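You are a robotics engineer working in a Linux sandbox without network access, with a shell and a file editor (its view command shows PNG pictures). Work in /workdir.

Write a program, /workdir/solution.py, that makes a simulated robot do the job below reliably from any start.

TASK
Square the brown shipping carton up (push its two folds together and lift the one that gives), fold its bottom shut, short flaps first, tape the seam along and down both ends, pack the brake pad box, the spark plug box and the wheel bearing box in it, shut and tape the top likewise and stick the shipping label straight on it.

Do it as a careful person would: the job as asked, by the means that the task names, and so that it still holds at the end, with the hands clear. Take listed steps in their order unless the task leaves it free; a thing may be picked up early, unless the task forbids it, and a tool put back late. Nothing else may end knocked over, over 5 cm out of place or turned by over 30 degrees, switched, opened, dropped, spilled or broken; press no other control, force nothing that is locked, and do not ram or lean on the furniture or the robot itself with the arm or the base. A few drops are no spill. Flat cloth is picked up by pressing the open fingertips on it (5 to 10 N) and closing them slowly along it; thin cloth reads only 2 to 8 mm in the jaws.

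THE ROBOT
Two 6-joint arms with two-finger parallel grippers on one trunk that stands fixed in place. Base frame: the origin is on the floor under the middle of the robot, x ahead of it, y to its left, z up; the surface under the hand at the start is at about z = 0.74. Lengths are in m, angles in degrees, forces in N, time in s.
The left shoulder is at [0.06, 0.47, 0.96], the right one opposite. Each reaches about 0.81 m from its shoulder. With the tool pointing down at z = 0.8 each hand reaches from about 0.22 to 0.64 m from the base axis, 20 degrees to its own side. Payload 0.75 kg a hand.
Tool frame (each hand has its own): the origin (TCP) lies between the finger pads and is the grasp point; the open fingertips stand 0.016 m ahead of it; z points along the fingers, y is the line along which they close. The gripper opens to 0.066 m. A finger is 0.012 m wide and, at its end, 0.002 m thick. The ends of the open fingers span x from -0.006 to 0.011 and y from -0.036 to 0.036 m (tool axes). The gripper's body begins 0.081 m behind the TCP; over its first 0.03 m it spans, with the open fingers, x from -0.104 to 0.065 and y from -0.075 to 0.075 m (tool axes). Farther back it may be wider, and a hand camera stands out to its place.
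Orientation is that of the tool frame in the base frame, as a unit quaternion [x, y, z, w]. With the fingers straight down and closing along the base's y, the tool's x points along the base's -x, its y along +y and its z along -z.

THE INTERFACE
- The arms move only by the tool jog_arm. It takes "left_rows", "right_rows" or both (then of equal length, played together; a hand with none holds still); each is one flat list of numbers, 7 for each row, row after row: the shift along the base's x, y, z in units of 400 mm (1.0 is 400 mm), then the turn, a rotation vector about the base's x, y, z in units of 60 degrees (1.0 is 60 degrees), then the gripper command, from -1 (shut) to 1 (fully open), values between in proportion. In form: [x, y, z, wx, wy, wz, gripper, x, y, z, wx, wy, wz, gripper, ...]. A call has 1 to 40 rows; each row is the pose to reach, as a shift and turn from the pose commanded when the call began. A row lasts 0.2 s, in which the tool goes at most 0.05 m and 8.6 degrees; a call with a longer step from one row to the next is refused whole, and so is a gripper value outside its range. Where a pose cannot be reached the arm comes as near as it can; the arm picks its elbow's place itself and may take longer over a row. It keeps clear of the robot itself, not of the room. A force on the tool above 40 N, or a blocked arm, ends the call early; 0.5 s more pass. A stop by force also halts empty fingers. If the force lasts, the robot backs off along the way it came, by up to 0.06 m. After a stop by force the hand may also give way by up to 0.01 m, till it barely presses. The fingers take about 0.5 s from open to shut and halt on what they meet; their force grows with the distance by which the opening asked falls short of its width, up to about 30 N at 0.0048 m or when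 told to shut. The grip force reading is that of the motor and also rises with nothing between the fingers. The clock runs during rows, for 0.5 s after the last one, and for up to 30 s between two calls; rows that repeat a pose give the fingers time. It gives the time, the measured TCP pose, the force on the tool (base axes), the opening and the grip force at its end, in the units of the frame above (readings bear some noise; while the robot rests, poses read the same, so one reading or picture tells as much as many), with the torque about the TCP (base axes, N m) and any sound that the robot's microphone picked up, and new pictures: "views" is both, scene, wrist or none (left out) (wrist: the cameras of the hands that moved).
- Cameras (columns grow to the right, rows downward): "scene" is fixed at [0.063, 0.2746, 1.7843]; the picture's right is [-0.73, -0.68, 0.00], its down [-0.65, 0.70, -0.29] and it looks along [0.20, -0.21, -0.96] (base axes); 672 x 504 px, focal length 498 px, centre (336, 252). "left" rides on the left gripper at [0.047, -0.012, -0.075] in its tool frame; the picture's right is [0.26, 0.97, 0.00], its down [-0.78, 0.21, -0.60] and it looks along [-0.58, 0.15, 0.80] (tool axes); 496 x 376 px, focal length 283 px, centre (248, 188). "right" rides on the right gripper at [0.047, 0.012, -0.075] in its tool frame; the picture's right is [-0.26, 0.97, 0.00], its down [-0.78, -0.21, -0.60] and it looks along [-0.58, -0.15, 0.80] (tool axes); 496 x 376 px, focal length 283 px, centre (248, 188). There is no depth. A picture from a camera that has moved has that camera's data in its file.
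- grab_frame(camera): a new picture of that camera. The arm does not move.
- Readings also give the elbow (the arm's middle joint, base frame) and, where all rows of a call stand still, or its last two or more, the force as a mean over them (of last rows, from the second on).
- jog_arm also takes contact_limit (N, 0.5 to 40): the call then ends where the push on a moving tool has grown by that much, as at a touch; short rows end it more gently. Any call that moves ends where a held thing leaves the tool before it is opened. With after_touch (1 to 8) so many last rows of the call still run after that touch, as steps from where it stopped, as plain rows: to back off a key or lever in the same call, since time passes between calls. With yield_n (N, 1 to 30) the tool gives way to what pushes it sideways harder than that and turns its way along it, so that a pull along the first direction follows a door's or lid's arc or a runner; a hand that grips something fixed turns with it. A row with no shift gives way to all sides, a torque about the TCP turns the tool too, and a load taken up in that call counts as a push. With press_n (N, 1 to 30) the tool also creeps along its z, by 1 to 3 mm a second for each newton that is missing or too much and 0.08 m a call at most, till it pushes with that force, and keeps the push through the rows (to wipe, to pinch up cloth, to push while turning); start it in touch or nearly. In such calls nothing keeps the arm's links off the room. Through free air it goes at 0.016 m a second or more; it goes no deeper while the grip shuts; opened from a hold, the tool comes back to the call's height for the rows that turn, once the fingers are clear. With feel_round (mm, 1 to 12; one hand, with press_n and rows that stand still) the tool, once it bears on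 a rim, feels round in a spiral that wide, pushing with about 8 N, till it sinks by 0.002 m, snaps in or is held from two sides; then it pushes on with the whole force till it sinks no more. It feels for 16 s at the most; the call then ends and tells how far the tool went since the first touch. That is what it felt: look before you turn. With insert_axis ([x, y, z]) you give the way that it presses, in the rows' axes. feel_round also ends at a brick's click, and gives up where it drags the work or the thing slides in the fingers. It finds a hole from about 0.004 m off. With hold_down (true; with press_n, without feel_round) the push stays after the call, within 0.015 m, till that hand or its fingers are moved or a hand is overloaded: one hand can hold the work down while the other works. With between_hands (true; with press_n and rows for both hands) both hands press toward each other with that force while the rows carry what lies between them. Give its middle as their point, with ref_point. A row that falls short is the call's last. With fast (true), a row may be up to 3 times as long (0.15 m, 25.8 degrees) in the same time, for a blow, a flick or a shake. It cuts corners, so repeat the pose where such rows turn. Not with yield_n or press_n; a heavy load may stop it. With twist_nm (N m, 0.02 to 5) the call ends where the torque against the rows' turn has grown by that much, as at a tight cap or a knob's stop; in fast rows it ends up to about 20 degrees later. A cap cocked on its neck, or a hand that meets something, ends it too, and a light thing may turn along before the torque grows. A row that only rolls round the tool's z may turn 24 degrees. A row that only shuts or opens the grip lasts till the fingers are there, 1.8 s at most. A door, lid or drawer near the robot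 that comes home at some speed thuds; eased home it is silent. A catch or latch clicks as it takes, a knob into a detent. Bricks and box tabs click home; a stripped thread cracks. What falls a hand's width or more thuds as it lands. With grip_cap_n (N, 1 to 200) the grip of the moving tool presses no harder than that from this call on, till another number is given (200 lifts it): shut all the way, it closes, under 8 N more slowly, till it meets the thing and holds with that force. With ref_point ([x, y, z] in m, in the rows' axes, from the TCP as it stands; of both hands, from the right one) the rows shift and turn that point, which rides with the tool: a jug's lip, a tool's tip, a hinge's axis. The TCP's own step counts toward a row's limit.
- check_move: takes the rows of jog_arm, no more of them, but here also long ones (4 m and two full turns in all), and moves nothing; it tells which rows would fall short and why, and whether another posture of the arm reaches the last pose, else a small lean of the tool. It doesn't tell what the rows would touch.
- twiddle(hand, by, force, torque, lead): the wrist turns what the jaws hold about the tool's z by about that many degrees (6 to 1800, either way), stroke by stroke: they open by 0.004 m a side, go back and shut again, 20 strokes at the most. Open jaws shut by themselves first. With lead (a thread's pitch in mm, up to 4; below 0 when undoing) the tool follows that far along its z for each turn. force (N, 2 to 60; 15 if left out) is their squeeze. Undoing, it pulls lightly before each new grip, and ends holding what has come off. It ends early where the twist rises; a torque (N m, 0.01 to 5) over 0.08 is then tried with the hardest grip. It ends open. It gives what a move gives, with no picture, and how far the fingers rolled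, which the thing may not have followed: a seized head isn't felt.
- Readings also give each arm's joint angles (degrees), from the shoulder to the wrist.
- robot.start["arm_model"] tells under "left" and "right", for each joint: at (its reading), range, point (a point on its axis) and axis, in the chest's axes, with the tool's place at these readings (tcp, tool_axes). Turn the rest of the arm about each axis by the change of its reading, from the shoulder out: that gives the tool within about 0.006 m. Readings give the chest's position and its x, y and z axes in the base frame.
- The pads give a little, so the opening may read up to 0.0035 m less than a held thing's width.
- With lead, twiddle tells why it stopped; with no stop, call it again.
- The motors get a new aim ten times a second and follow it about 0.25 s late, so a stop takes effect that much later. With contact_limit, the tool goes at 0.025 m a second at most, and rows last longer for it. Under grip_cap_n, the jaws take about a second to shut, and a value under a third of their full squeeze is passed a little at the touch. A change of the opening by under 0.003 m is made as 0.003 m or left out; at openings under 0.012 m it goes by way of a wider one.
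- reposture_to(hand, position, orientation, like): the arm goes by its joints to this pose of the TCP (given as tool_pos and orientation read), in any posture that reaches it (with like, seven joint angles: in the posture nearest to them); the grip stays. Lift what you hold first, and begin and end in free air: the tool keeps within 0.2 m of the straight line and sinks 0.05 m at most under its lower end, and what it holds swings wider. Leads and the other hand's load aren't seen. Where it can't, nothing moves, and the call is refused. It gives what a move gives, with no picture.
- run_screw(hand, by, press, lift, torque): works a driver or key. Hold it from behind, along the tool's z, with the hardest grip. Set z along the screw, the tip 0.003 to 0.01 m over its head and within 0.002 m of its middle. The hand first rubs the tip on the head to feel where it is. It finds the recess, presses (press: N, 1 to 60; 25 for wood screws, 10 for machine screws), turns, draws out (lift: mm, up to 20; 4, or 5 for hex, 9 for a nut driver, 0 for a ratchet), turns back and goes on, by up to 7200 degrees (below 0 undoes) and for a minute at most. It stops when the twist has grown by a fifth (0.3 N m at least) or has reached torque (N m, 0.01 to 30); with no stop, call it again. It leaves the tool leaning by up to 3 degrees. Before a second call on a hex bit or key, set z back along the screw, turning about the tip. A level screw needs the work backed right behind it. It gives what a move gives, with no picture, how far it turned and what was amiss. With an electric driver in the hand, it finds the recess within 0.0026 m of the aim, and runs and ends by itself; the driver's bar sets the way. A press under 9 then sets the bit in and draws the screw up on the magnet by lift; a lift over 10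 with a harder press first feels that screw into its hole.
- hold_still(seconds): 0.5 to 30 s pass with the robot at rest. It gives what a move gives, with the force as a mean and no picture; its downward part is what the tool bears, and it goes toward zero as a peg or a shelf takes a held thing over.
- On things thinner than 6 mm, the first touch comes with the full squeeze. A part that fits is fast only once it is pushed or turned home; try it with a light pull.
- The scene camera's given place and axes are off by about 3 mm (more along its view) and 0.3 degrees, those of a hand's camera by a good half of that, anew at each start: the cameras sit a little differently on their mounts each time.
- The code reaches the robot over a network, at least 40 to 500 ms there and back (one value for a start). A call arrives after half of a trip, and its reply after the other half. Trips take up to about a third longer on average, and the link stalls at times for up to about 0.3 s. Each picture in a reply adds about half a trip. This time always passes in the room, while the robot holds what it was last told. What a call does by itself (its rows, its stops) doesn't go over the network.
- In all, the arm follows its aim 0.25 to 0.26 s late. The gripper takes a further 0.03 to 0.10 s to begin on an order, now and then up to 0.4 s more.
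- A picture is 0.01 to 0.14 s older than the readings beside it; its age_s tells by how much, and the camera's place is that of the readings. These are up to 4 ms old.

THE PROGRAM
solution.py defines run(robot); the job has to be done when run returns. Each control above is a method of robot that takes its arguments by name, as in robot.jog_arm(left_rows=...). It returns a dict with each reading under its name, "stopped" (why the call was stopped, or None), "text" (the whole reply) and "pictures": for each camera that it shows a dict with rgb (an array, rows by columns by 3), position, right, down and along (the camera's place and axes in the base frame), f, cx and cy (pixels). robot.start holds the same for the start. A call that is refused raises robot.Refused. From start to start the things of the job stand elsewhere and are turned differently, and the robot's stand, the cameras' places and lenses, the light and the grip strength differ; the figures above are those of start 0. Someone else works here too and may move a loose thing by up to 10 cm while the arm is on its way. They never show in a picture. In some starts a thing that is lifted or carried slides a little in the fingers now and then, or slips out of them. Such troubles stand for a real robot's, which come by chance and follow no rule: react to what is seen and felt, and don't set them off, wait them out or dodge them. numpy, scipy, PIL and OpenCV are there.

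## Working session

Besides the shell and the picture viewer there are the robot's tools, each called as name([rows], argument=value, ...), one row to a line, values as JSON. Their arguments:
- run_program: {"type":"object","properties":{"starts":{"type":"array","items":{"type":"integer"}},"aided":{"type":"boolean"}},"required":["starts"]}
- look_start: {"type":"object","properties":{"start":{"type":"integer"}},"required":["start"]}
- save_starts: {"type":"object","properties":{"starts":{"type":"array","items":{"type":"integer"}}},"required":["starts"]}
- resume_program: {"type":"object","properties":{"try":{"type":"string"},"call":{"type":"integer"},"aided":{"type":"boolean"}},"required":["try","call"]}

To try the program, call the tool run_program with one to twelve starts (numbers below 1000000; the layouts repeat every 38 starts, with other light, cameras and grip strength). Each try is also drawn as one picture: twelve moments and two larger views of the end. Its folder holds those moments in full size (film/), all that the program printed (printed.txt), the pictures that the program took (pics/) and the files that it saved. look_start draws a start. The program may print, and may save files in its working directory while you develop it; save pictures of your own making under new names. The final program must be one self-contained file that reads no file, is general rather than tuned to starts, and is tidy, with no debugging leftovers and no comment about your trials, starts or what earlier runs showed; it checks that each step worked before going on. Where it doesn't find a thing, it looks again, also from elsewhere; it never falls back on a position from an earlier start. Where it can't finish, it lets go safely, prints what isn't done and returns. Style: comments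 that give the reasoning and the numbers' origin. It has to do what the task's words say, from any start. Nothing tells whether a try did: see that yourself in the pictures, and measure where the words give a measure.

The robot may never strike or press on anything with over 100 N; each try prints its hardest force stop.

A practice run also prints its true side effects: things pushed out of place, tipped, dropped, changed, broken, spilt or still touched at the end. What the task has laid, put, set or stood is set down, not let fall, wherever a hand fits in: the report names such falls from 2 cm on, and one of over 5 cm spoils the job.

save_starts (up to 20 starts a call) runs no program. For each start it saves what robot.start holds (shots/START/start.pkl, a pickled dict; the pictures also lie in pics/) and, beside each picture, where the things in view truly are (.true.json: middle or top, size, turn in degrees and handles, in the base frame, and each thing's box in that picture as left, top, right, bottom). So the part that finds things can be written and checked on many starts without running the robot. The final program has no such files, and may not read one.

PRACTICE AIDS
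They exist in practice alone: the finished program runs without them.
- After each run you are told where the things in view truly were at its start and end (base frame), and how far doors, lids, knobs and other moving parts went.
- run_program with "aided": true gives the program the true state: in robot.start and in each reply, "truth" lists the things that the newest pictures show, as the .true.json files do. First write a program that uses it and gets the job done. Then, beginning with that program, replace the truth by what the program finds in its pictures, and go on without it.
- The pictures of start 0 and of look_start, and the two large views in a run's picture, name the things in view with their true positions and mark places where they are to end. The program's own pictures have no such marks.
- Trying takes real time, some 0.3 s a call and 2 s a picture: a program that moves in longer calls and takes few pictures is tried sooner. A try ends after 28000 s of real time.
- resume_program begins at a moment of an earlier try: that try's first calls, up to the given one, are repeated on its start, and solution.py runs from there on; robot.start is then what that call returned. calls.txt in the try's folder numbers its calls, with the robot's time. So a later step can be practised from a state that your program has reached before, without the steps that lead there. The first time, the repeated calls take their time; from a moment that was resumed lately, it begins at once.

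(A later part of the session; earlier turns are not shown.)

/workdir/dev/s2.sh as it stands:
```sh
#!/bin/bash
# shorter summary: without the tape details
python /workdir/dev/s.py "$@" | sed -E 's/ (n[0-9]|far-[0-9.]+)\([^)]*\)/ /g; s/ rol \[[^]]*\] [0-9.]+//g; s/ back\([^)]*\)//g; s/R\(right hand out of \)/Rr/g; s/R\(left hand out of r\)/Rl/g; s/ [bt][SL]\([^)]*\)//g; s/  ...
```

run_program(starts=[29,30,31,32,33,34,36,37,1,10,20,35], aided=true)

```text
start 29: the program ran to its end; ended at 1351 s after 662 calls; force stops 0; side effects: none; picture: runs/106_start29/film.png
truly, at the start (base frame, m): brown shipping carton middle [0.467, 0.087, 0.742], turned -94.0 degrees; brake pad box middle [0.437, 0.303, 0.755], turned 132.0 degrees; brown shipping carton inside top [0.423, 0.09, 0.828], turned -94.0 degrees; spark plug box middle [0.394, 0.446, 0.752], turned -49.0 degrees; wheel bearing box middle [0.307, -0.273, 0.752], turned -85.0 degrees; shipping label middle [0.592, 0.348, 0.815], turned -84.0 degrees; brown shipping carton back bottom flap middle [0.36, -0.075, 0.752], turned to 0.0 degrees (shut 90.0, open 0.0); brown shipping carton back wall middle [0.454, -0.083, 0.752], turned to 178.0 degrees (shut 90.0, open 0.0); brown shipping carton front bottom flap middle [0.373, 0.094, 0.742], turned to 0.0 degrees (shut 90.0, open 0.0); brown shipping carton left bottom flap middle [0.38, 0.129, 0.749], turned to 0.0 degrees (shut 90.0, open 0.0); brown shipping carton back top flap middle [0.547, -0.09, 0.752], turned to 0.0 degrees (shut 90.0, open 0.0); brown shipping carton left wall middle [0.47, 0.122, 0.749], turned to 2.0 degrees (shut 90.0, open 0.0); brown shipping carton front top flap middle [0.561, 0.079, 0.742], turned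 to 0.0 degrees (shut 90.0, open 0.0); brown shipping carton left top flap middle [0.559, 0.115, 0.749], turned to 0.0 degrees (shut 90.0, open 0.0); label feeder middle [0.618, 0.351, 0.777], turned -84.0 degrees; red tape gun middle [0.518, -0.322, 0.769], turned 9.0 degrees
truly, at the end (base frame, m): brown shipping carton middle [0.334, -0.085, 0.792], turned 162.0 degrees; shipping label middle [0.372, 0.039, 0.845], turned -109.0 degrees
truly, parts that move: brown shipping carton back bottom flap turns from 90 (shut) to 0 (open) degrees: 0 at the start, -4.3 to 90.4 on the way, 90 at the end; brown shipping carton back wall turns from 90 (shut) to 0 (open) degrees: 178 at the start, 45 to 178 on the way, 92.2 at the end; brown shipping carton front bottom flap turns from 90 (shut) to 0 (open) degrees: 0 at the start, -6.3 to 90.4 on the way, 90 at the end; brown shipping carton left bottom flap turns from 90 (shut) to 0 (open) degrees: 0 at the start, 0 to 154.8 on the way, 89.8 at the end; brown shipping carton back top flap turns from 90 (shut) to 0 (open) degrees: 0 at the start, -1.3 to 90.4 on the way, 90.3 at the end; brown shipping carton left wall turns from 90 (shut) to 0 (open) degrees: 2 at the start, 2 to 135 on the way, 87.8 at the end; brown shipping carton front top flap turns from 90 (shut) to 0 (open) degrees: 0 at the start, -4 to 90.4 on the way, 90.3 at the end; brown shipping carton left top flap turns from 90 (shut) to 0 (open) degrees: 0 at the start, 0 to 153.4 on the way, 93.6 at the end

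start 30: the program ran to its end; ended at 1405 s after 645 calls; force stops 0; side effects: none; picture: runs/106_start30/film.png
truly, at the start (base frame, m): brake pad box middle [0.472, 0.331, 0.755], turned 81.0 degrees; brown shipping carton inside top [0.418, 0.046, 0.828], turned -102.0 degrees; spark plug box middle [0.361, 0.251, 0.752], turned -162.0 degrees; wheel bearing box middle [0.308, -0.284, 0.752], turned -65.0 degrees; shipping label middle [0.59, 0.329, 0.815], turned -69.0 degrees; brown shipping carton back bottom flap middle [0.335, -0.11, 0.752], turned to 0.0 degrees (shut 90.0, open 0.0); brown shipping carton back wall middle [0.427, -0.129, 0.752], turned to 178.0 degrees (shut 90.0, open 0.0); brown shipping carton front bottom flap middle [0.37, 0.056, 0.742], turned to 0.0 degrees (shut 90.0, open 0.0); brown shipping carton left bottom flap middle [0.381, 0.09, 0.749], turned to 0.0 degrees (shut 90.0, open 0.0); brown shipping carton left wall middle [0.469, 0.072, 0.749], turned to 2.0 degrees (shut 90.0, open 0.0); brown shipping carton back top flap middle [0.519, -0.148, 0.752], turned to 0.0 degrees (shut 90.0, open 0.0); brown shipping carton front top flap middle [0.554, 0.018, 0.742], turned to 0.0 degrees (shut 90.0, open 0.0); brown shipping carton left top flap middle [0.557, 0.053, 0.749], turned to 0.0 degrees (shut 90.0, open 0.0); label feeder middle [0.614, 0.339, 0.777], turned -69.0 degrees; red tape gun middle [0.479, -0.34, 0.769], turned 13.0 degrees; leaflet middle [0.773, -0.117, 0.873], turned -94.0 degrees
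truly, at the end (base frame, m): shipping label middle [0.379, 0.033, 0.845], turned -109.0 degrees
truly, parts that move: brown shipping carton back bottom flap turns from 90 (shut) to 0 (open) degrees: 0 at the start, 0 to 90.4 on the way, 90 at the end; brown shipping carton back wall turns from 90 (shut) to 0 (open) degrees: 178 at the start, 45 to 178 on the way, 92.2 at the end; brown shipping carton front bottom flap turns from 90 (shut) to 0 (open) degrees: 0 at the start, -1.5 to 90.4 on the way, 90 at the end; brown shipping carton left bottom flap turns from 90 (shut) to 0 (open) degrees: 0 at the start, 0 to 153.4 on the way, 89.7 at the end; brown shipping carton left wall turns from 90 (shut) to 0 (open) degrees: 2 at the start, 2 to 135 on the way, 87.8 at the end; brown shipping carton back top flap turns from 90 (shut) to 0 (open) degrees: 0 at the start, -2.4 to 90.4 on the way, 90.3 at the end; brown shipping carton front top flap turns from 90 (shut) to 0 (open) degrees: 0 at the start, -2.3 to 90.4 on the way, 90.3 at the end; brown shipping carton left top flap turns from 90 (shut) to 0 (open) degrees: 0 at the start, 0 to 154.1 on the way, 94.1 at the end

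start 31: the program ran to its end; ended at 1371 s after 655 calls; force stops 1, the hardest at 42 N; side effects: none; picture: runs/106_start31/film.png
truly, at the start (base frame, m): brown shipping carton middle [0.449, 0.052, 0.742], turned -109.0 degrees; brake pad box middle [0.396, 0.29, 0.755], turned 151.0 degrees; brown shipping carton inside top [0.406, 0.067, 0.828], turned -109.0 degrees; spark plug box middle [0.37, 0.416, 0.752], turned 0.0 degrees; wheel bearing box middle [0.32, -0.315, 0.752], turned -79.0 degrees; shipping label middle [0.551, 0.316, 0.815], turned -73.0 degrees; brown shipping carton back bottom flap middle [0.304, -0.077, 0.752], turned to 0.0 degrees (shut 90.0, open 0.0); brown shipping carton back wall middle [0.392, -0.108, 0.752], turned to 178.0 degrees (shut 90.0, open 0.0); brown shipping carton front bottom flap middle [0.36, 0.083, 0.742], turned to 0.0 degrees (shut 90.0, open 0.0); brown shipping carton left bottom flap middle [0.375, 0.115, 0.749], turned to 0.0 degrees (shut 90.0, open 0.0); brown shipping carton left wall middle [0.46, 0.085, 0.749], turned to 2.0 degrees (shut 90.0, open 0.0); brown shipping carton back top flap middle [0.481, -0.139, 0.752], turned to 0.0 degrees (shut 90.0, open 0.0); label feeder middle [0.576, 0.323, 0.777], turned -73.0 degrees; brown shipping carton front top flap middle [0.537, 0.021, 0.742], turned to 0.0 degrees (shut 90.0, open 0.0); brown shipping carton left top flap middle [0.545, 0.056, 0.749], turned to 0.0 degrees (shut 90.0, open 0.0); red tape gun middle [0.506, -0.298, 0.769], turned 1.0 degrees
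truly, at the end (base frame, m): brown shipping carton middle [0.33, -0.101, 0.792], turned 160.0 degrees; shipping label middle [0.37, 0.019, 0.845], turned -110.0 degrees
truly, parts that move: brown shipping carton back bottom flap turns from 90 (shut) to 0 (open) degrees: 0 at the start, -1.8 to 90.4 on the way, 90 at the end; brown shipping carton back wall turns from 90 (shut) to 0 (open) degrees: 178 at the start, 45 to 178 on the way, 92.2 at the end; brown shipping carton front bottom flap turns from 90 (shut) to 0 (open) degrees: 0 at the start, -3.2 to 90.4 on the way, 90 at the end; brown shipping carton left bottom flap turns from 90 (shut) to 0 (open) degrees: 0 at the start, 0 to 153.8 on the way, 89.7 at the end; brown shipping carton left wall turns from 90 (shut) to 0 (open) degrees: 2 at the start, 2 to 135 on the way, 87.8 at the end; brown shipping carton back top flap turns from 90 (shut) to 0 (open) degrees: 0 at the start, -0.5 to 90.4 on the way, 90.3 at the end; brown shipping carton front top flap turns from 90 (shut) to 0 (open) degrees: 0 at the start, -5.1 to 90.4 on the way, 90.3 at the end; brown shipping carton left top flap turns from 90 (shut) to 0 (open) degrees: 0 at the start, 0 to 153.5 on the way, 93.7 at the end

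start 32: the program ran to its end; ended at 1271 s after 628 calls; force stops 0; side effects: none; picture: runs/106_start32/film.png
truly, at the start (base frame, m): brown shipping carton middle [0.406, 0.033, 0.742], turned -91.0 degrees; brake pad box middle [0.293, 0.298, 0.755], turned -118.0 degrees; brown shipping carton inside top [0.362, 0.034, 0.828], turned -91.0 degrees; spark plug box middle [0.304, 0.417, 0.752], turned -157.0 degrees; wheel bearing box middle [0.324, -0.294, 0.752], turned -112.0 degrees; shipping label middle [0.524, 0.319, 0.815], turned -89.0 degrees; brown shipping carton front bottom flap middle [0.312, 0.035, 0.742], turned to 0.0 degrees (shut 90.0, open 0.0); brown shipping carton left bottom flap middle [0.317, 0.07, 0.749], turned to 0.0 degrees (shut 90.0, open 0.0); brown shipping carton left wall middle [0.407, 0.068, 0.749], turned to 2.0 degrees (shut 90.0, open 0.0); brown shipping carton back bottom flap middle [0.309, -0.135, 0.752], turned to 0.0 degrees (shut 90.0, open 0.0); brown shipping carton back wall middle [0.403, -0.137, 0.752], turned to 178.0 degrees (shut 90.0, open 0.0); brown shipping carton front top flap middle [0.5, 0.031, 0.742], turned to 0.0 degrees (shut 90.0, open 0.0); brown shipping carton left top flap middle [0.497, 0.066, 0.749], turned to 0.0 degrees (shut 90.0, open 0.0); brown shipping carton back top flap middle [0.497, -0.139, 0.752], turned to 0.0 degrees (shut 90.0, open 0.0); label feeder middle [0.55, 0.319, 0.777], turned -89.0 degrees; leaflet middle [0.683, -0.013, 0.873], turned -103.0 degrees
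truly, at the end (base frame, m): shipping label middle [0.377, 0.033, 0.845], turned -110.0 degrees; red tape gun middle [0.415, -0.352, 0.769], turned -1.0 degrees
truly, parts that move: brown shipping carton front bottom flap turns from 90 (shut) to 0 (open) degrees: 0 at the start, -4.1 to 90.4 on the way, 90 at the end; brown shipping carton left bottom flap turns from 90 (shut) to 0 (open) degrees: 0 at the start, 0 to 153.1 on the way, 89.7 at the end; brown shipping carton left wall turns from 90 (shut) to 0 (open) degrees: 2 at the start, 2 to 135 on the way, 87.8 at the end; brown shipping carton back bottom flap turns from 90 (shut) to 0 (open) degrees: 0 at the start, -2.6 to 90.4 on the way, 90 at the end; brown shipping carton back wall turns from 90 (shut) to 0 (open) degrees: 178 at the start, 45 to 178 on the way, 92.3 at the end; brown shipping carton front top flap turns from 90 (shut) to 0 (open) degrees: 0 at the start, -3.9 to 90.4 on the way, 90.3 at the end; brown shipping carton left top flap turns from 90 (shut) to 0 (open) degrees: 0 at the start, 0 to 154.2 on the way, 94.1 at the end; brown shipping carton back top flap turns from 90 (shut) to 0 (open) degrees: 0 at the start, -1.2 to 90.4 on the way, 90.3 at the end

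start 33: the program ran to its end; ended at 1380 s after 631 calls; force stops 0; side effects: none; picture: runs/106_start33/film.png
truly, at the start (base frame, m): brown shipping carton middle [0.458, 0.205, 0.742], turned -90.0 degrees; brake pad box middle [0.416, 0.474, 0.755], turned -166.0 degrees; brown shipping carton inside top [0.413, 0.205, 0.828], turned -90.0 degrees; spark plug box middle [0.385, 0.379, 0.752], turned -132.0 degrees; wheel bearing box middle [0.323, -0.19, 0.752], turned -84.0 degrees; shipping label middle [0.543, 0.455, 0.815], turned -90.0 degrees; brown shipping carton back bottom flap middle [0.364, 0.035, 0.752], turned to 0.0 degrees (shut 90.0, open 0.0); brown shipping carton back wall middle [0.458, 0.035, 0.752], turned to 178.0 degrees (shut 90.0, open 0.0); brown shipping carton front bottom flap middle [0.364, 0.205, 0.742], turned to 0.0 degrees (shut 90.0, open 0.0); brown shipping carton left bottom flap middle [0.368, 0.24, 0.749], turned to 0.0 degrees (shut 90.0, open 0.0); brown shipping carton back top flap middle [0.552, 0.035, 0.752], turned to 0.0 degrees (shut 90.0, open 0.0); brown shipping carton left wall middle [0.458, 0.24, 0.749], turned to 2.0 degrees (shut 90.0, open 0.0); red tape gun middle [0.482, -0.231, 0.769], turned 10.0 degrees; brown shipping carton front top flap middle [0.552, 0.205, 0.742], turned to 0.0 degrees (shut 90.0, open 0.0); brown shipping carton left top flap middle [0.548, 0.24, 0.749], turned to 0.0 degrees (shut 90.0, open 0.0); label feeder middle [0.569, 0.455, 0.777], turned -90.0 degrees
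truly, at the end (base frame, m): brown shipping carton middle [0.333, -0.093, 0.792], turned 160.0 degrees; shipping label middle [0.372, 0.034, 0.845], turned -111.0 degrees
truly, parts that move: brown shipping carton back bottom flap turns from 90 (shut) to 0 (open) degrees: 0 at the start, -1.6 to 90.3 on the way, 90 at the end; brown shipping carton back wall turns from 90 (shut) to 0 (open) degrees: 178 at the start, 45 to 178 on the way, 92.2 at the end; brown shipping carton front bottom flap turns from 90 (shut) to 0 (open) degrees: 0 at the start, -2.2 to 90.4 on the way, 90 at the end; brown shipping carton left bottom flap turns from 90 (shut) to 0 (open) degrees: 0 at the start, 0 to 153.8 on the way, 89.9 at the end; brown shipping carton back top flap turns from 90 (shut) to 0 (open) degrees: 0 at the start, -1.5 to 90.4 on the way, 90.3 at the end; brown shipping carton left wall turns from 90 (shut) to 0 (open) degrees: 2 at the start, 2 to 135 on the way, 87.8 at the end; brown shipping carton front top flap turns from 90 (shut) to 0 (open) degrees: 0 at the start, -1.5 to 90.4 on the way, 90.3 at the end; brown shipping carton left top flap turns from 90 (shut) to 0 (open) degrees: 0 at the start, 0 to 154.6 on the way, 94.4 at the end

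start 34: the program ran to its end; ended at 1292 s after 627 calls; force stops 0; side effects: none; picture: runs/106_start34/film.png
truly, at the start (base frame, m): brown shipping carton middle [0.405, 0.035, 0.742], turned -94.0 degrees; brake pad box middle [0.45, 0.443, 0.755], turned -104.0 degrees; brown shipping carton inside top [0.361, 0.038, 0.828], turned -94.0 degrees; spark plug box middle [0.488, 0.251, 0.752], turned -26.0 degrees; wheel bearing box middle [0.303, -0.366, 0.752], turned -96.0 degrees; shipping label middle [0.615, 0.293, 0.815], turned -102.0 degrees; brown shipping carton back bottom flap middle [0.3, -0.128, 0.752], turned to 0.0 degrees (shut 90.0, open 0.0); brown shipping carton back wall middle [0.394, -0.135, 0.752], turned to 178.0 degrees (shut 90.0, open 0.0); brown shipping carton front bottom flap middle [0.312, 0.041, 0.742], turned to 0.0 degrees (shut 90.0, open 0.0); brown shipping carton left bottom flap middle [0.318, 0.076, 0.749], turned to 0.0 degrees (shut 90.0, open 0.0); brown shipping carton left wall middle [0.408, 0.07, 0.749], turned to 2.0 degrees (shut 90.0, open 0.0); brown shipping carton back top flap middle [0.488, -0.141, 0.752], turned to 0.0 degrees (shut 90.0, open 0.0); brown shipping carton front top flap middle [0.499, 0.028, 0.742], turned to 0.0 degrees (shut 90.0, open 0.0); brown shipping carton left top flap middle [0.498, 0.064, 0.749], turned to 0.0 degrees (shut 90.0, open 0.0); label feeder middle [0.641, 0.288, 0.777], turned -102.0 degrees; red tape gun middle [0.528, -0.356, 0.769], turned 31.0 degrees
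truly, at the end (base frame, m): brown shipping carton middle [0.33, -0.096, 0.792], turned 160.0 degrees; shipping label middle [0.37, 0.026, 0.845], turned -112.0 degrees
truly, parts that move: brown shipping carton back bottom flap turns from 90 (shut) to 0 (open) degrees: 0 at the start, -3.2 to 90.3 on the way, 90 at the end; brown shipping carton back wall turns from 90 (shut) to 0 (open) degrees: 178 at the start, 45 to 178 on the way, 92.3 at the end; brown shipping carton front bottom flap turns from 90 (shut) to 0 (open) degrees: 0 at the start, -4.5 to 90.4 on the way, 90 at the end; brown shipping carton left bottom flap turns from 90 (shut) to 0 (open) degrees: 0 at the start, 0 to 153.5 on the way, 89.7 at the end; brown shipping carton left wall turns from 90 (shut) to 0 (open) degrees: 2 at the start, 2 to 135 on the way, 87.7 at the end; brown shipping carton back top flap turns from 90 (shut) to 0 (open) degrees: 0 at the start, -1.5 to 90.4 on the way, 90.3 at the end; brown shipping carton front top flap turns from 90 (shut) to 0 (open) degrees: 0 at the start, -2.9 to 90.4 on the way, 90.3 at the end; brown shipping carton left top flap turns from 90 (shut) to 0 (open) degrees: 0 at the start, 0 to 153.8 on the way, 93.9 at the end

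start 36: the program ran to its end; ended at 1377 s after 679 calls; force stops 0; side effects: none; picture: runs/106_start36/film.png
truly, at the start (base frame, m): brown shipping carton middle [0.411, 0.098, 0.742], turned -85.0 degrees; brake pad box middle [0.342, 0.279, 0.755], turned 4.0 degrees; brown shipping carton inside top [0.367, 0.094, 0.828], turned -85.0 degrees; spark plug box middle [0.343, 0.403, 0.752], turned 172.0 degrees; wheel bearing box middle [0.271, -0.302, 0.752], turned -81.0 degrees; shipping label middle [0.53, 0.365, 0.815], turned -66.0 degrees; brown shipping carton back bottom flap middle [0.334, -0.08, 0.752], turned to 0.0 degrees (shut 90.0, open 0.0); brown shipping carton back wall middle [0.428, -0.071, 0.752], turned to 178.0 degrees (shut 90.0, open 0.0); brown shipping carton front bottom flap middle [0.318, 0.089, 0.742], turned to 0.0 degrees (shut 90.0, open 0.0); brown shipping carton left bottom flap middle [0.319, 0.124, 0.749], turned to 0.0 degrees (shut 90.0, open 0.0); brown shipping carton left wall middle [0.408, 0.133, 0.749], turned to 2.0 degrees (shut 90.0, open 0.0); brown shipping carton back top flap middle [0.521, -0.062, 0.752], turned to 0.0 degrees (shut 90.0, open 0.0); brown shipping carton front top flap middle [0.505, 0.107, 0.742], turned to 0.0 degrees (shut 90.0, open 0.0); brown shipping carton left top flap middle [0.498, 0.142, 0.749], turned to 0.0 degrees (shut 90.0, open 0.0); label feeder middle [0.554, 0.375, 0.777], turned -66.0 degrees; red tape gun middle [0.462, -0.284, 0.769], turned 12.0 degrees
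truly, at the end (base frame, m): brown shipping carton middle [0.335, -0.088, 0.792], turned 162.0 degrees; shipping label middle [0.366, 0.031, 0.845], turned -108.0 degrees
truly, parts that move: brown shipping carton back bottom flap turns from 90 (shut) to 0 (open) degrees: 0 at the start, -3.1 to 90.4 on the way, 90 at the end; brown shipping carton back wall turns from 90 (shut) to 0 (open) degrees: 178 at the start, 45 to 178 on the way, 92.2 at the end; brown shipping carton front bottom flap turns from 90 (shut) to 0 (open) degrees: 0 at the start, -5.4 to 90.4 on the way, 90 at the end; brown shipping carton left bottom flap turns from 90 (shut) to 0 (open) degrees: 0 at the start, 0 to 154.6 on the way, 89.7 at the end; brown shipping carton left wall turns from 90 (shut) to 0 (open) degrees: 2 at the start, 2 to 135 on the way, 87.8 at the end; brown shipping carton back top flap turns from 90 (shut) to 0 (open) degrees: 0 at the start, -1.1 to 90.4 on the way, 90.3 at the end; brown shipping carton front top flap turns from 90 (shut) to 0 (open) degrees: 0 at the start, -0.4 to 90.4 on the way, 90.3 at the end; brown shipping carton left top flap turns from 90 (shut) to 0 (open) degrees: 0 at the start, 0 to 154 on the way, 94 at the end

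start 37: the program ran to its end; ended at 1364 s after 678 calls; force stops 1, the hardest at 44 N; side effects: none; picture: runs/106_start37/film.png
truly, at the start (base frame, m): brown shipping carton middle [0.458, 0.155, 0.742], turned -90.0 degrees; brake pad box middle [0.441, 0.342, 0.755], turned 59.0 degrees; brown shipping carton inside top [0.413, 0.155, 0.828], turned -90.0 degrees; spark plug box middle [0.397, 0.471, 0.752], turned -15.0 degrees; wheel bearing box middle [0.323, -0.24, 0.752], turned -84.0 degrees; shipping label middle [0.543, 0.405, 0.815], turned -90.0 degrees; brown shipping carton back bottom flap middle [0.364, -0.015, 0.752], turned to 0.0 degrees (shut 90.0, open 0.0); brown shipping carton back wall middle [0.458, -0.015, 0.752], turned to 178.0 degrees (shut 90.0, open 0.0); brown shipping carton front bottom flap middle [0.364, 0.155, 0.742], turned to 0.0 degrees (shut 90.0, open 0.0); brown shipping carton left bottom flap middle [0.368, 0.19, 0.749], turned to 0.0 degrees (shut 90.0, open 0.0); brown shipping carton left wall middle [0.458, 0.19, 0.749], turned to 2.0 degrees (shut 90.0, open 0.0); brown shipping carton back top flap middle [0.552, -0.015, 0.752], turned to 0.0 degrees (shut 90.0, open 0.0); label feeder middle [0.569, 0.405, 0.777], turned -90.0 degrees; brown shipping carton front top flap middle [0.552, 0.155, 0.742], turned to 0.0 degrees (shut 90.0, open 0.0); brown shipping carton left top flap middle [0.548, 0.19, 0.749], turned to 0.0 degrees (shut 90.0, open 0.0); red tape gun middle [0.482, -0.281, 0.769], turned 10.0 degrees
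truly, at the end (base frame, m): brown shipping carton middle [0.335, -0.091, 0.792], turned 162.0 degrees; shipping label middle [0.376, 0.034, 0.845], turned -109.0 degrees
truly, parts that move: brown shipping carton back bottom flap turns from 90 (shut) to 0 (open) degrees: 0 at the start, -0.6 to 90.5 on the way, 90 at the end; brown shipping carton back wall turns from 90 (shut) to 0 (open) degrees: 178 at the start, 45 to 178 on the way, 92.3 at the end; brown shipping carton front bottom flap turns from 90 (shut) to 0 (open) degrees: 0 at the start, -2 to 90.5 on the way, 90 at the end; brown shipping carton left bottom flap turns from 90 (shut) to 0 (open) degrees: 0 at the start, 0 to 154.7 on the way, 89.8 at the end; brown shipping carton left wall turns from 90 (shut) to 0 (open) degrees: 2 at the start, 2 to 135 on the way, 87.7 at the end; brown shipping carton back top flap turns from 90 (shut) to 0 (open) degrees: 0 at the start, -2 to 90.4 on the way, 90.3 at the end; brown shipping carton front top flap turns from 90 (shut) to 0 (open) degrees: 0 at the start, -3.4 to 90.4 on the way, 90.3 at the end; brown shipping carton left top flap turns from 90 (shut) to 0 (open) degrees: 0 at the start, 0 to 154.2 on the way, 94.1 at the end

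start 1: the program ran to its end; ended at 1609 s after 645 calls; force stops 0; side effects: none; picture: runs/106_start1/film.png
truly, at the start (base frame, m): brown shipping carton middle [0.358, 0.055, 0.742], turned -90.0 degrees; brake pad box middle [0.321, 0.306, 0.755], turned 114.0 degrees; brown shipping carton inside top [0.313, 0.055, 0.828], turned -90.0 degrees; spark plug box middle [0.223, 0.28, 0.752], turned -94.0 degrees; wheel bearing box middle [0.223, -0.34, 0.752], turned -84.0 degrees; shipping label middle [0.443, 0.305, 0.815], turned -90.0 degrees; brown shipping carton back wall middle [0.358, -0.115, 0.752], turned to 178.0 degrees (shut 90.0, open 0.0); brown shipping carton back bottom flap middle [0.264, -0.115, 0.752], turned to 0.0 degrees (shut 90.0, open 0.0); label feeder middle [0.469, 0.305, 0.777], turned -90.0 degrees; brown shipping carton back top flap middle [0.452, -0.115, 0.752], turned to 0.0 degrees (shut 90.0, open 0.0); brown shipping carton left wall middle [0.358, 0.09, 0.749], turned to 2.0 degrees (shut 90.0, open 0.0); brown shipping carton front bottom flap middle [0.264, 0.055, 0.742], turned to 0.0 degrees (shut 90.0, open 0.0); brown shipping carton front top flap middle [0.452, 0.055, 0.742], turned to 0.0 degrees (shut 90.0, open 0.0); brown shipping carton left bottom flap middle [0.268, 0.09, 0.749], turned to 0.0 degrees (shut 90.0, open 0.0); brown shipping carton left top flap middle [0.448, 0.09, 0.749], turned to 0.0 degrees (shut 90.0, open 0.0); red tape gun middle [0.382, -0.381, 0.769], turned 10.0 degrees
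truly, at the end (base frame, m): shipping label middle [0.368, 0.033, 0.845], turned -108.0 degrees; red tape gun middle [0.419, -0.38, 0.769], turned 8.0 degrees
truly, parts that move: brown shipping carton back wall turns from 90 (shut) to 0 (open) degrees: 178 at the start, 45 to 178 on the way, 92.2 at the end; brown shipping carton back bottom flap turns from 90 (shut) to 0 (open) degrees: 0 at the start, -2.6 to 90.4 on the way, 90 at the end; brown shipping carton back top flap turns from 90 (shut) to 0 (open) degrees: 0 at the start, -1.4 to 90.4 on the way, 90.3 at the end; brown shipping carton left wall turns from 90 (shut) to 0 (open) degrees: 2 at the start, 2 to 135 on the way, 87.8 at the end; brown shipping carton front bottom flap turns from 90 (shut) to 0 (open) degrees: 0 at the start, -4.3 to 90.4 on the way, 90 at the end; brown shipping carton front top flap turns from 90 (shut) to 0 (open) degrees: 0 at the start, -1.5 to 90.4 on the way, 90.3 at the end; brown shipping carton left bottom flap turns from 90 (shut) to 0 (open) degrees: 0 at the start, 0 to 153.3 on the way, 89.7 at the end; brown shipping carton left top flap turns from 90 (shut) to 0 (open) degrees: 0 at the start, 0 to 154.1 on the way, 94.1 at the end

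start 10: the program ran to its end; ended at 1340 s after 651 calls; force stops 0; side effects: none; picture: runs/106_start10/film.png
truly, at the start (base frame, m): brown shipping carton middle [0.358, 0.055, 0.742], turned -90.0 degrees; brake pad box middle [0.29, 0.387, 0.755], turned 132.0 degrees; brown shipping carton inside top [0.313, 0.055, 0.828], turned -90.0 degrees; spark plug box middle [0.238, 0.231, 0.752], turned -105.0 degrees; wheel bearing box middle [0.223, -0.34, 0.752], turned -84.0 degrees; shipping label middle [0.443, 0.305, 0.815], turned -90.0 degrees; label feeder middle [0.469, 0.305, 0.777], turned -90.0 degrees; brown shipping carton back bottom flap middle [0.264, -0.115, 0.752], turned to 0.0 degrees (shut 90.0, open 0.0); brown shipping carton front bottom flap middle [0.264, 0.055, 0.742], turned to 0.0 degrees (shut 90.0, open 0.0); brown shipping carton left bottom flap middle [0.268, 0.09, 0.749], turned to 0.0 degrees (shut 90.0, open 0.0); brown shipping carton back wall middle [0.358, -0.115, 0.752], turned to 178.0 degrees (shut 90.0, open 0.0); brown shipping carton left wall middle [0.358, 0.09, 0.749], turned to 2.0 degrees (shut 90.0, open 0.0); brown shipping carton back top flap middle [0.452, -0.115, 0.752], turned to 0.0 degrees (shut 90.0, open 0.0); brown shipping carton front top flap middle [0.452, 0.055, 0.742], turned to 0.0 degrees (shut 90.0, open 0.0); brown shipping carton left top flap middle [0.448, 0.09, 0.749], turned to 0.0 degrees (shut 90.0, open 0.0)
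truly, at the end (base frame, m): brown shipping carton middle [0.341, -0.098, 0.792], turned 162.0 degrees; shipping label middle [0.375, 0.025, 0.845], turned -109.0 degrees; red tape gun middle [0.414, -0.382, 0.769], turned 9.0 degrees
truly, parts that move: brown shipping carton back bottom flap turns from 90 (shut) to 0 (open) degrees: 0 at the start, -2.7 to 90.4 on the way, 90 at the end; brown shipping carton front bottom flap turns from 90 (shut) to 0 (open) degrees: 0 at the start, -4.3 to 90.4 on the way, 90 at the end; brown shipping carton left bottom flap turns from 90 (shut) to 0 (open) degrees: 0 at the start, 0 to 153.7 on the way, 89.8 at the end; brown shipping carton back wall turns from 90 (shut) to 0 (open) degrees: 178 at the start, 45 to 178 on the way, 92.3 at the end; brown shipping carton left wall turns from 90 (shut) to 0 (open) degrees: 2 at the start, 2 to 135 on the way, 87.7 at the end; brown shipping carton back top flap turns from 90 (shut) to 0 (open) degrees: 0 at the start, -0.8 to 90.4 on the way, 90.3 at the end; brown shipping carton front top flap turns from 90 (shut) to 0 (open) degrees: 0 at the start, -3.3 to 90.4 on the way, 90.3 at the end; brown shipping carton left top flap turns from 90 (shut) to 0 (open) degrees: 0 at the start, 0 to 154 on the way, 94 at the end

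start 20: the program ran to its end; ended at 1592 s after 695 calls; force stops 0; side effects: none; picture: runs/106_start20/film.png
truly, at the start (base frame, m): brown shipping carton middle [0.474, -0.029, 0.742], turned -77.0 degrees; brake pad box middle [0.362, 0.223, 0.755], turned 146.0 degrees; brown shipping carton inside top [0.431, -0.039, 0.828], turned -77.0 degrees; spark plug box middle [0.251, 0.296, 0.752], turned -73.0 degrees; wheel bearing box middle [0.273, -0.246, 0.752], turned -63.0 degrees; shipping label middle [0.525, 0.264, 0.815], turned -67.0 degrees; brown shipping carton left bottom flap middle [0.379, -0.015, 0.749], turned to 0.0 degrees (shut 90.0, open 0.0); brown shipping carton front bottom flap middle [0.383, -0.05, 0.742], turned to 0.0 degrees (shut 90.0, open 0.0); brown shipping carton left wall middle [0.467, 0.005, 0.749], turned to 2.0 degrees (shut 90.0, open 0.0); brown shipping carton back bottom flap middle [0.42, -0.216, 0.752], turned to 0.0 degrees (shut 90.0, open 0.0); brown shipping carton back wall middle [0.512, -0.195, 0.752], turned to 178.0 degrees (shut 90.0, open 0.0); brown shipping carton left top flap middle [0.554, 0.025, 0.749], turned to 0.0 degrees (shut 90.0, open 0.0); brown shipping carton front top flap middle [0.566, -0.009, 0.742], turned to 0.0 degrees (shut 90.0, open 0.0); brown shipping carton back top flap middle [0.603, -0.174, 0.752], turned to 0.0 degrees (shut 90.0, open 0.0); label feeder middle [0.549, 0.274, 0.777], turned -67.0 degrees; leaflet middle [0.744, -0.111, 0.873], turned -79.0 degrees
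truly, at the end (base frame, m): brown shipping carton middle [0.324, -0.089, 0.792], turned 160.0 degrees; spark plug box middle [0.363, 0.033, 0.759], turned -21.0 degrees; wheel bearing box middle [0.363, 0.03, 0.783], turned -112.0 degrees; shipping label middle [0.525, 0.264, 0.815], turned -67.0 degrees
truly, parts that move: brown shipping carton left bottom flap turns from 90 (shut) to 0 (open) degrees: 0 at the start, 0 to 153.4 on the way, 89.7 at the end; brown shipping carton front bottom flap turns from 90 (shut) to 0 (open) degrees: 0 at the start, -6.2 to 90.4 on the way, 90 at the end; brown shipping carton left wall turns from 90 (shut) to 0 (open) degrees: 2 at the start, 2 to 135 on the way, 87.8 at the end; brown shipping carton back bottom flap turns from 90 (shut) to 0 (open) degrees: 0 at the start, -3.8 to 90.4 on the way, 90 at the end; brown shipping carton back wall turns from 90 (shut) to 0 (open) degrees: 178 at the start, 45 to 178 on the way, 92.2 at the end; brown shipping carton left top flap turns from 90 (shut) to 0 (open) degrees: 0 at the start, 0 to 153.6 on the way, 93.7 at the end; brown shipping carton front top flap turns from 90 (shut) to 0 (open) degrees: 0 at the start, -0.6 to 88.4 on the way, 52.2 at the end; brown shipping carton back top flap turns from 90 (shut) to 0 (open) degrees: 0 at the start, -1.6 to 90.3 on the way, 53.4 at the end

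start 35: the program ran to its end; ended at 1467 s after 665 calls; force stops 1, the hardest at 40 N; side effects: none; picture: runs/106_start35/film.png
truly, at the start (base frame, m): brake pad box middle [0.393, 0.245, 0.755], turned -7.0 degrees; brown shipping carton inside top [0.325, 0.044, 0.828], turned -90.0 degrees; spark plug box middle [0.374, 0.333, 0.752], turned 21.0 degrees; wheel bearing box middle [0.319, -0.288, 0.752], turned -70.0 degrees; shipping label middle [0.629, 0.292, 0.815], turned -60.0 degrees; brown shipping carton back bottom flap middle [0.274, -0.125, 0.752], turned to 0.0 degrees (shut 90.0, open 0.0); brown shipping carton back wall middle [0.368, -0.126, 0.752], turned to 178.0 degrees (shut 90.0, open 0.0); brown shipping carton front bottom flap middle [0.276, 0.044, 0.742], turned to 0.0 degrees (shut 90.0, open 0.0); brown shipping carton left bottom flap middle [0.28, 0.08, 0.749], turned to 0.0 degrees (shut 90.0, open 0.0); brown shipping carton left wall middle [0.37, 0.079, 0.749], turned to 2.0 degrees (shut 90.0, open 0.0); brown shipping carton back top flap middle [0.462, -0.127, 0.752], turned to 0.0 degrees (shut 90.0, open 0.0); label feeder middle [0.652, 0.305, 0.777], turned -60.0 degrees; brown shipping carton front top flap middle [0.463, 0.043, 0.742], turned to 0.0 degrees (shut 90.0, open 0.0); brown shipping carton left top flap middle [0.46, 0.078, 0.749], turned to 0.0 degrees (shut 90.0, open 0.0)
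truly, at the end (base frame, m): brown shipping carton middle [0.336, -0.087, 0.792], turned 164.0 degrees; shipping label middle [0.37, 0.037, 0.845], turned -107.0 degrees
truly, parts that move: brown shipping carton back bottom flap turns from 90 (shut) to 0 (open) degrees: 0 at the start, -4.1 to 90.4 on the way, 90 at the end; brown shipping carton back wall turns from 90 (shut) to 0 (open) degrees: 178 at the start, 45 to 178 on the way, 92.3 at the end; brown shipping carton front bottom flap turns from 90 (shut) to 0 (open) degrees: 0 at the start, -6.4 to 90.4 on the way, 90 at the end; brown shipping carton left bottom flap turns from 90 (shut) to 0 (open) degrees: 0 at the start, 0 to 154.9 on the way, 89.7 at the end; brown shipping carton left wall turns from 90 (shut) to 0 (open) degrees: 2 at the start, 2 to 135 on the way, 87.7 at the end; brown shipping carton back top flap turns from 90 (shut) to 0 (open) degrees: 0 at the start, -1 to 90.4 on the way, 90.3 at the end; brown shipping carton front top flap turns from 90 (shut) to 0 (open) degrees: 0 at the start, -2.1 to 90.4 on the way, 90.3 at the end; brown shipping carton left top flap turns from 90 (shut) to 0 (open) degrees: 0 at the start, 0 to 154.1 on the way, 94 at the end
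```

```bash
cd /workdir && dev/s2.sh 106 | cut -c1-260 | head -120
```

```text
## 1: SQ [-5 -5.] 0.63 slide 21.0 70.8 99.6 95.0 arc -5 arc -9 83.7 UP TURN bT s21 s0 r v-5rrr v-14rrrr v-12rr r k54 k46s laid37 Rr+ FLIP Rr SET P1 slide box P2 slide box P3 tT s39 s-7 r v-5rrr v-11rrr v-8r r r sr laid55 LAB label [-3 38 0.] 0.4 1.0 All done.
## 10: SQ [-12 -0.] 0.66 slide 21.2 70.1 98.5 93.7 arc -7 arc -9 83.8 UP TURN bT s24 s-3 r v-3rr v1rrr v3rr r r r k54 k46 k38s laid41 Rr++ FLIP Rr+ SET P1 P2 slide box P3 tT s-14 s0 r v1rrr v5rrrr v8r r r r sr laid41 Rr++ LAB label [-3 41 0.] -0.9 1.0 All done
## 20: SQ see:gun.34 [-2 10.] 0.73 see:gun.34 20.5 71.1 97.9 95.1 arc -6 arc -7 83.8 UP Rl TURN bT see:gun.33 s51 s-6 r v-4rrr v1rrr v4r r r k54 k46s laid21 [!the tape does not reach down the near end.] Rr see:gun.36 s38 s-17 r v-1rrr v1rrr v5r r r k54 k46s la
## 29: SQ [ 7 -13.] 0.71 slide slide box 21.6 71.6 98.2 94.7 arc -7 arc -10 85.5 UP TURN bT s23 s0 r v-3rrr v-6rrr v-5rr r r k54 k46s laid33 Rr FLIP see:carton.59 SET see:carton.56 P1 see:carton.57 P2 R(stopped in row 5 l) [!stopped in row 5 (left hand): the h
## 30: SQ [-8 1.] 0.7 slide 20.7 69.2 96.2 93.2 arc -12 arc -11 87.1 UP TURN bT Rr s-12 s-2 r v0rrr v4rrr v9rr r r r k54 k46s laid40 Rr FLIP SET P1 slide box P2 P3 tT s2 s0 r v-2rrr v-1rrr v6r r r r sr laid41 Rr+++ LAB label [-3 44 0.] 0.5 1.0 All done.
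## 31: SQ [-8 -4.] 0.66 slide slide slide box 21.6 70.8 99.2 94.8 arc -8 arc -9 85.3 UP TURN bT Rr++ s-21 s0 r v5rrr v8rrr v11r r r r k54 k46 k38s laid40 Rr++ [!stopped in row 9 (right hand): the force on the tool passed ] FLIP Rr SET P1 P2 P3 tT s-19 s0 r v5r
## 32: SQ [1 3.] 0.69 slide 21.1 69.4 97.3 93.3 arc -8 arc -9 84.6 UP Rl TURN bT s21 s-6 r v0rrr v-1rrr v-3rr r r r k54 k46 k38s laid44 FLIP Rl SET P1 P2 P3 tT s23 s-3 r v-3rrr v-6rrrr v-2rr r r r sr laid36 LAB label [ 4 46 0.] -1.3 1.0 All done.
## 33: SQ [-10 9.] 0.72 slide 19.7 69.5 97.7 93.8 arc -12 arc -10 90.9 UP Rl+++ TURN bT s20 s-6 r v-5rrr v-1rrr v3r r r r k54 k46s laid35 Rr+ FLIP Rr SET P1 P2 P3 tT Rr bared 10 s22 s-2 r v-4rrr v-2rrr v-3r r r r k54sr laid40 Rr++ LAB label [-5 45 0.] -1.5 1.0
## 34: SQ [3 5.] 0.71 20.8 69.7 97.4 93.8 arc -7 arc -10 84.7 UP TURN bT s-20 s0 r v-1rrr v2rrr v7r r r r k54 k46s laid45 FLIP SET P1 P2 [!the hand missed the box.] P3 tT s-4 s1 r v7rrr v8rrr v10r r r r sr laid42 R(heard thud stopped) [!stopped in row 13 (righ
## 35: SQ [11 -2.] 0.49 slide slide box slide box 21.4 71.0 99.5 95.4 arc -12 arc -14 93.9 UP TURN bT s-11 s3 r v3rrr v5rrrr v8rr r r r k54 k46 k38s laid41 Rr FLIP Rr+ [!stopped in row 7 (right hand): the force on the tool passed ] SET P1 P2 P3 tT s-13 s-1 r v
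## 36: SQ Rl [ 5 -9.] 0.71 slide slide 20.6 69.9 97.9 94.1 arc -9 86.1 UP TURN bT s20 s1 r v-4rr v2rrr v2rr r r r k54 k46s laid49 FLIP Rr SET P1 P2 P3 tT s23 s0 r v-3rrr v-2rrr v-2rr r r r sr laid41 Rr+++ LAB label [-3 37 0.] -0.5 1.0 All done.
## 37: SQ [ 8 -5.] 0.71 slide slide R(stopped in row 4 l) [!stopped in row 4 (left hand): the force on the tool passed i] 20.3 69.0 96.3 93.2 arc -11 85.1 UP TURN bT s30 s-5 r v-1rrr v-3rrr v1rr r r r k54 k46s laid40 Rr FLIP SET P1 P2 P3 tT s28 s-3 r v-2rrr v-
```

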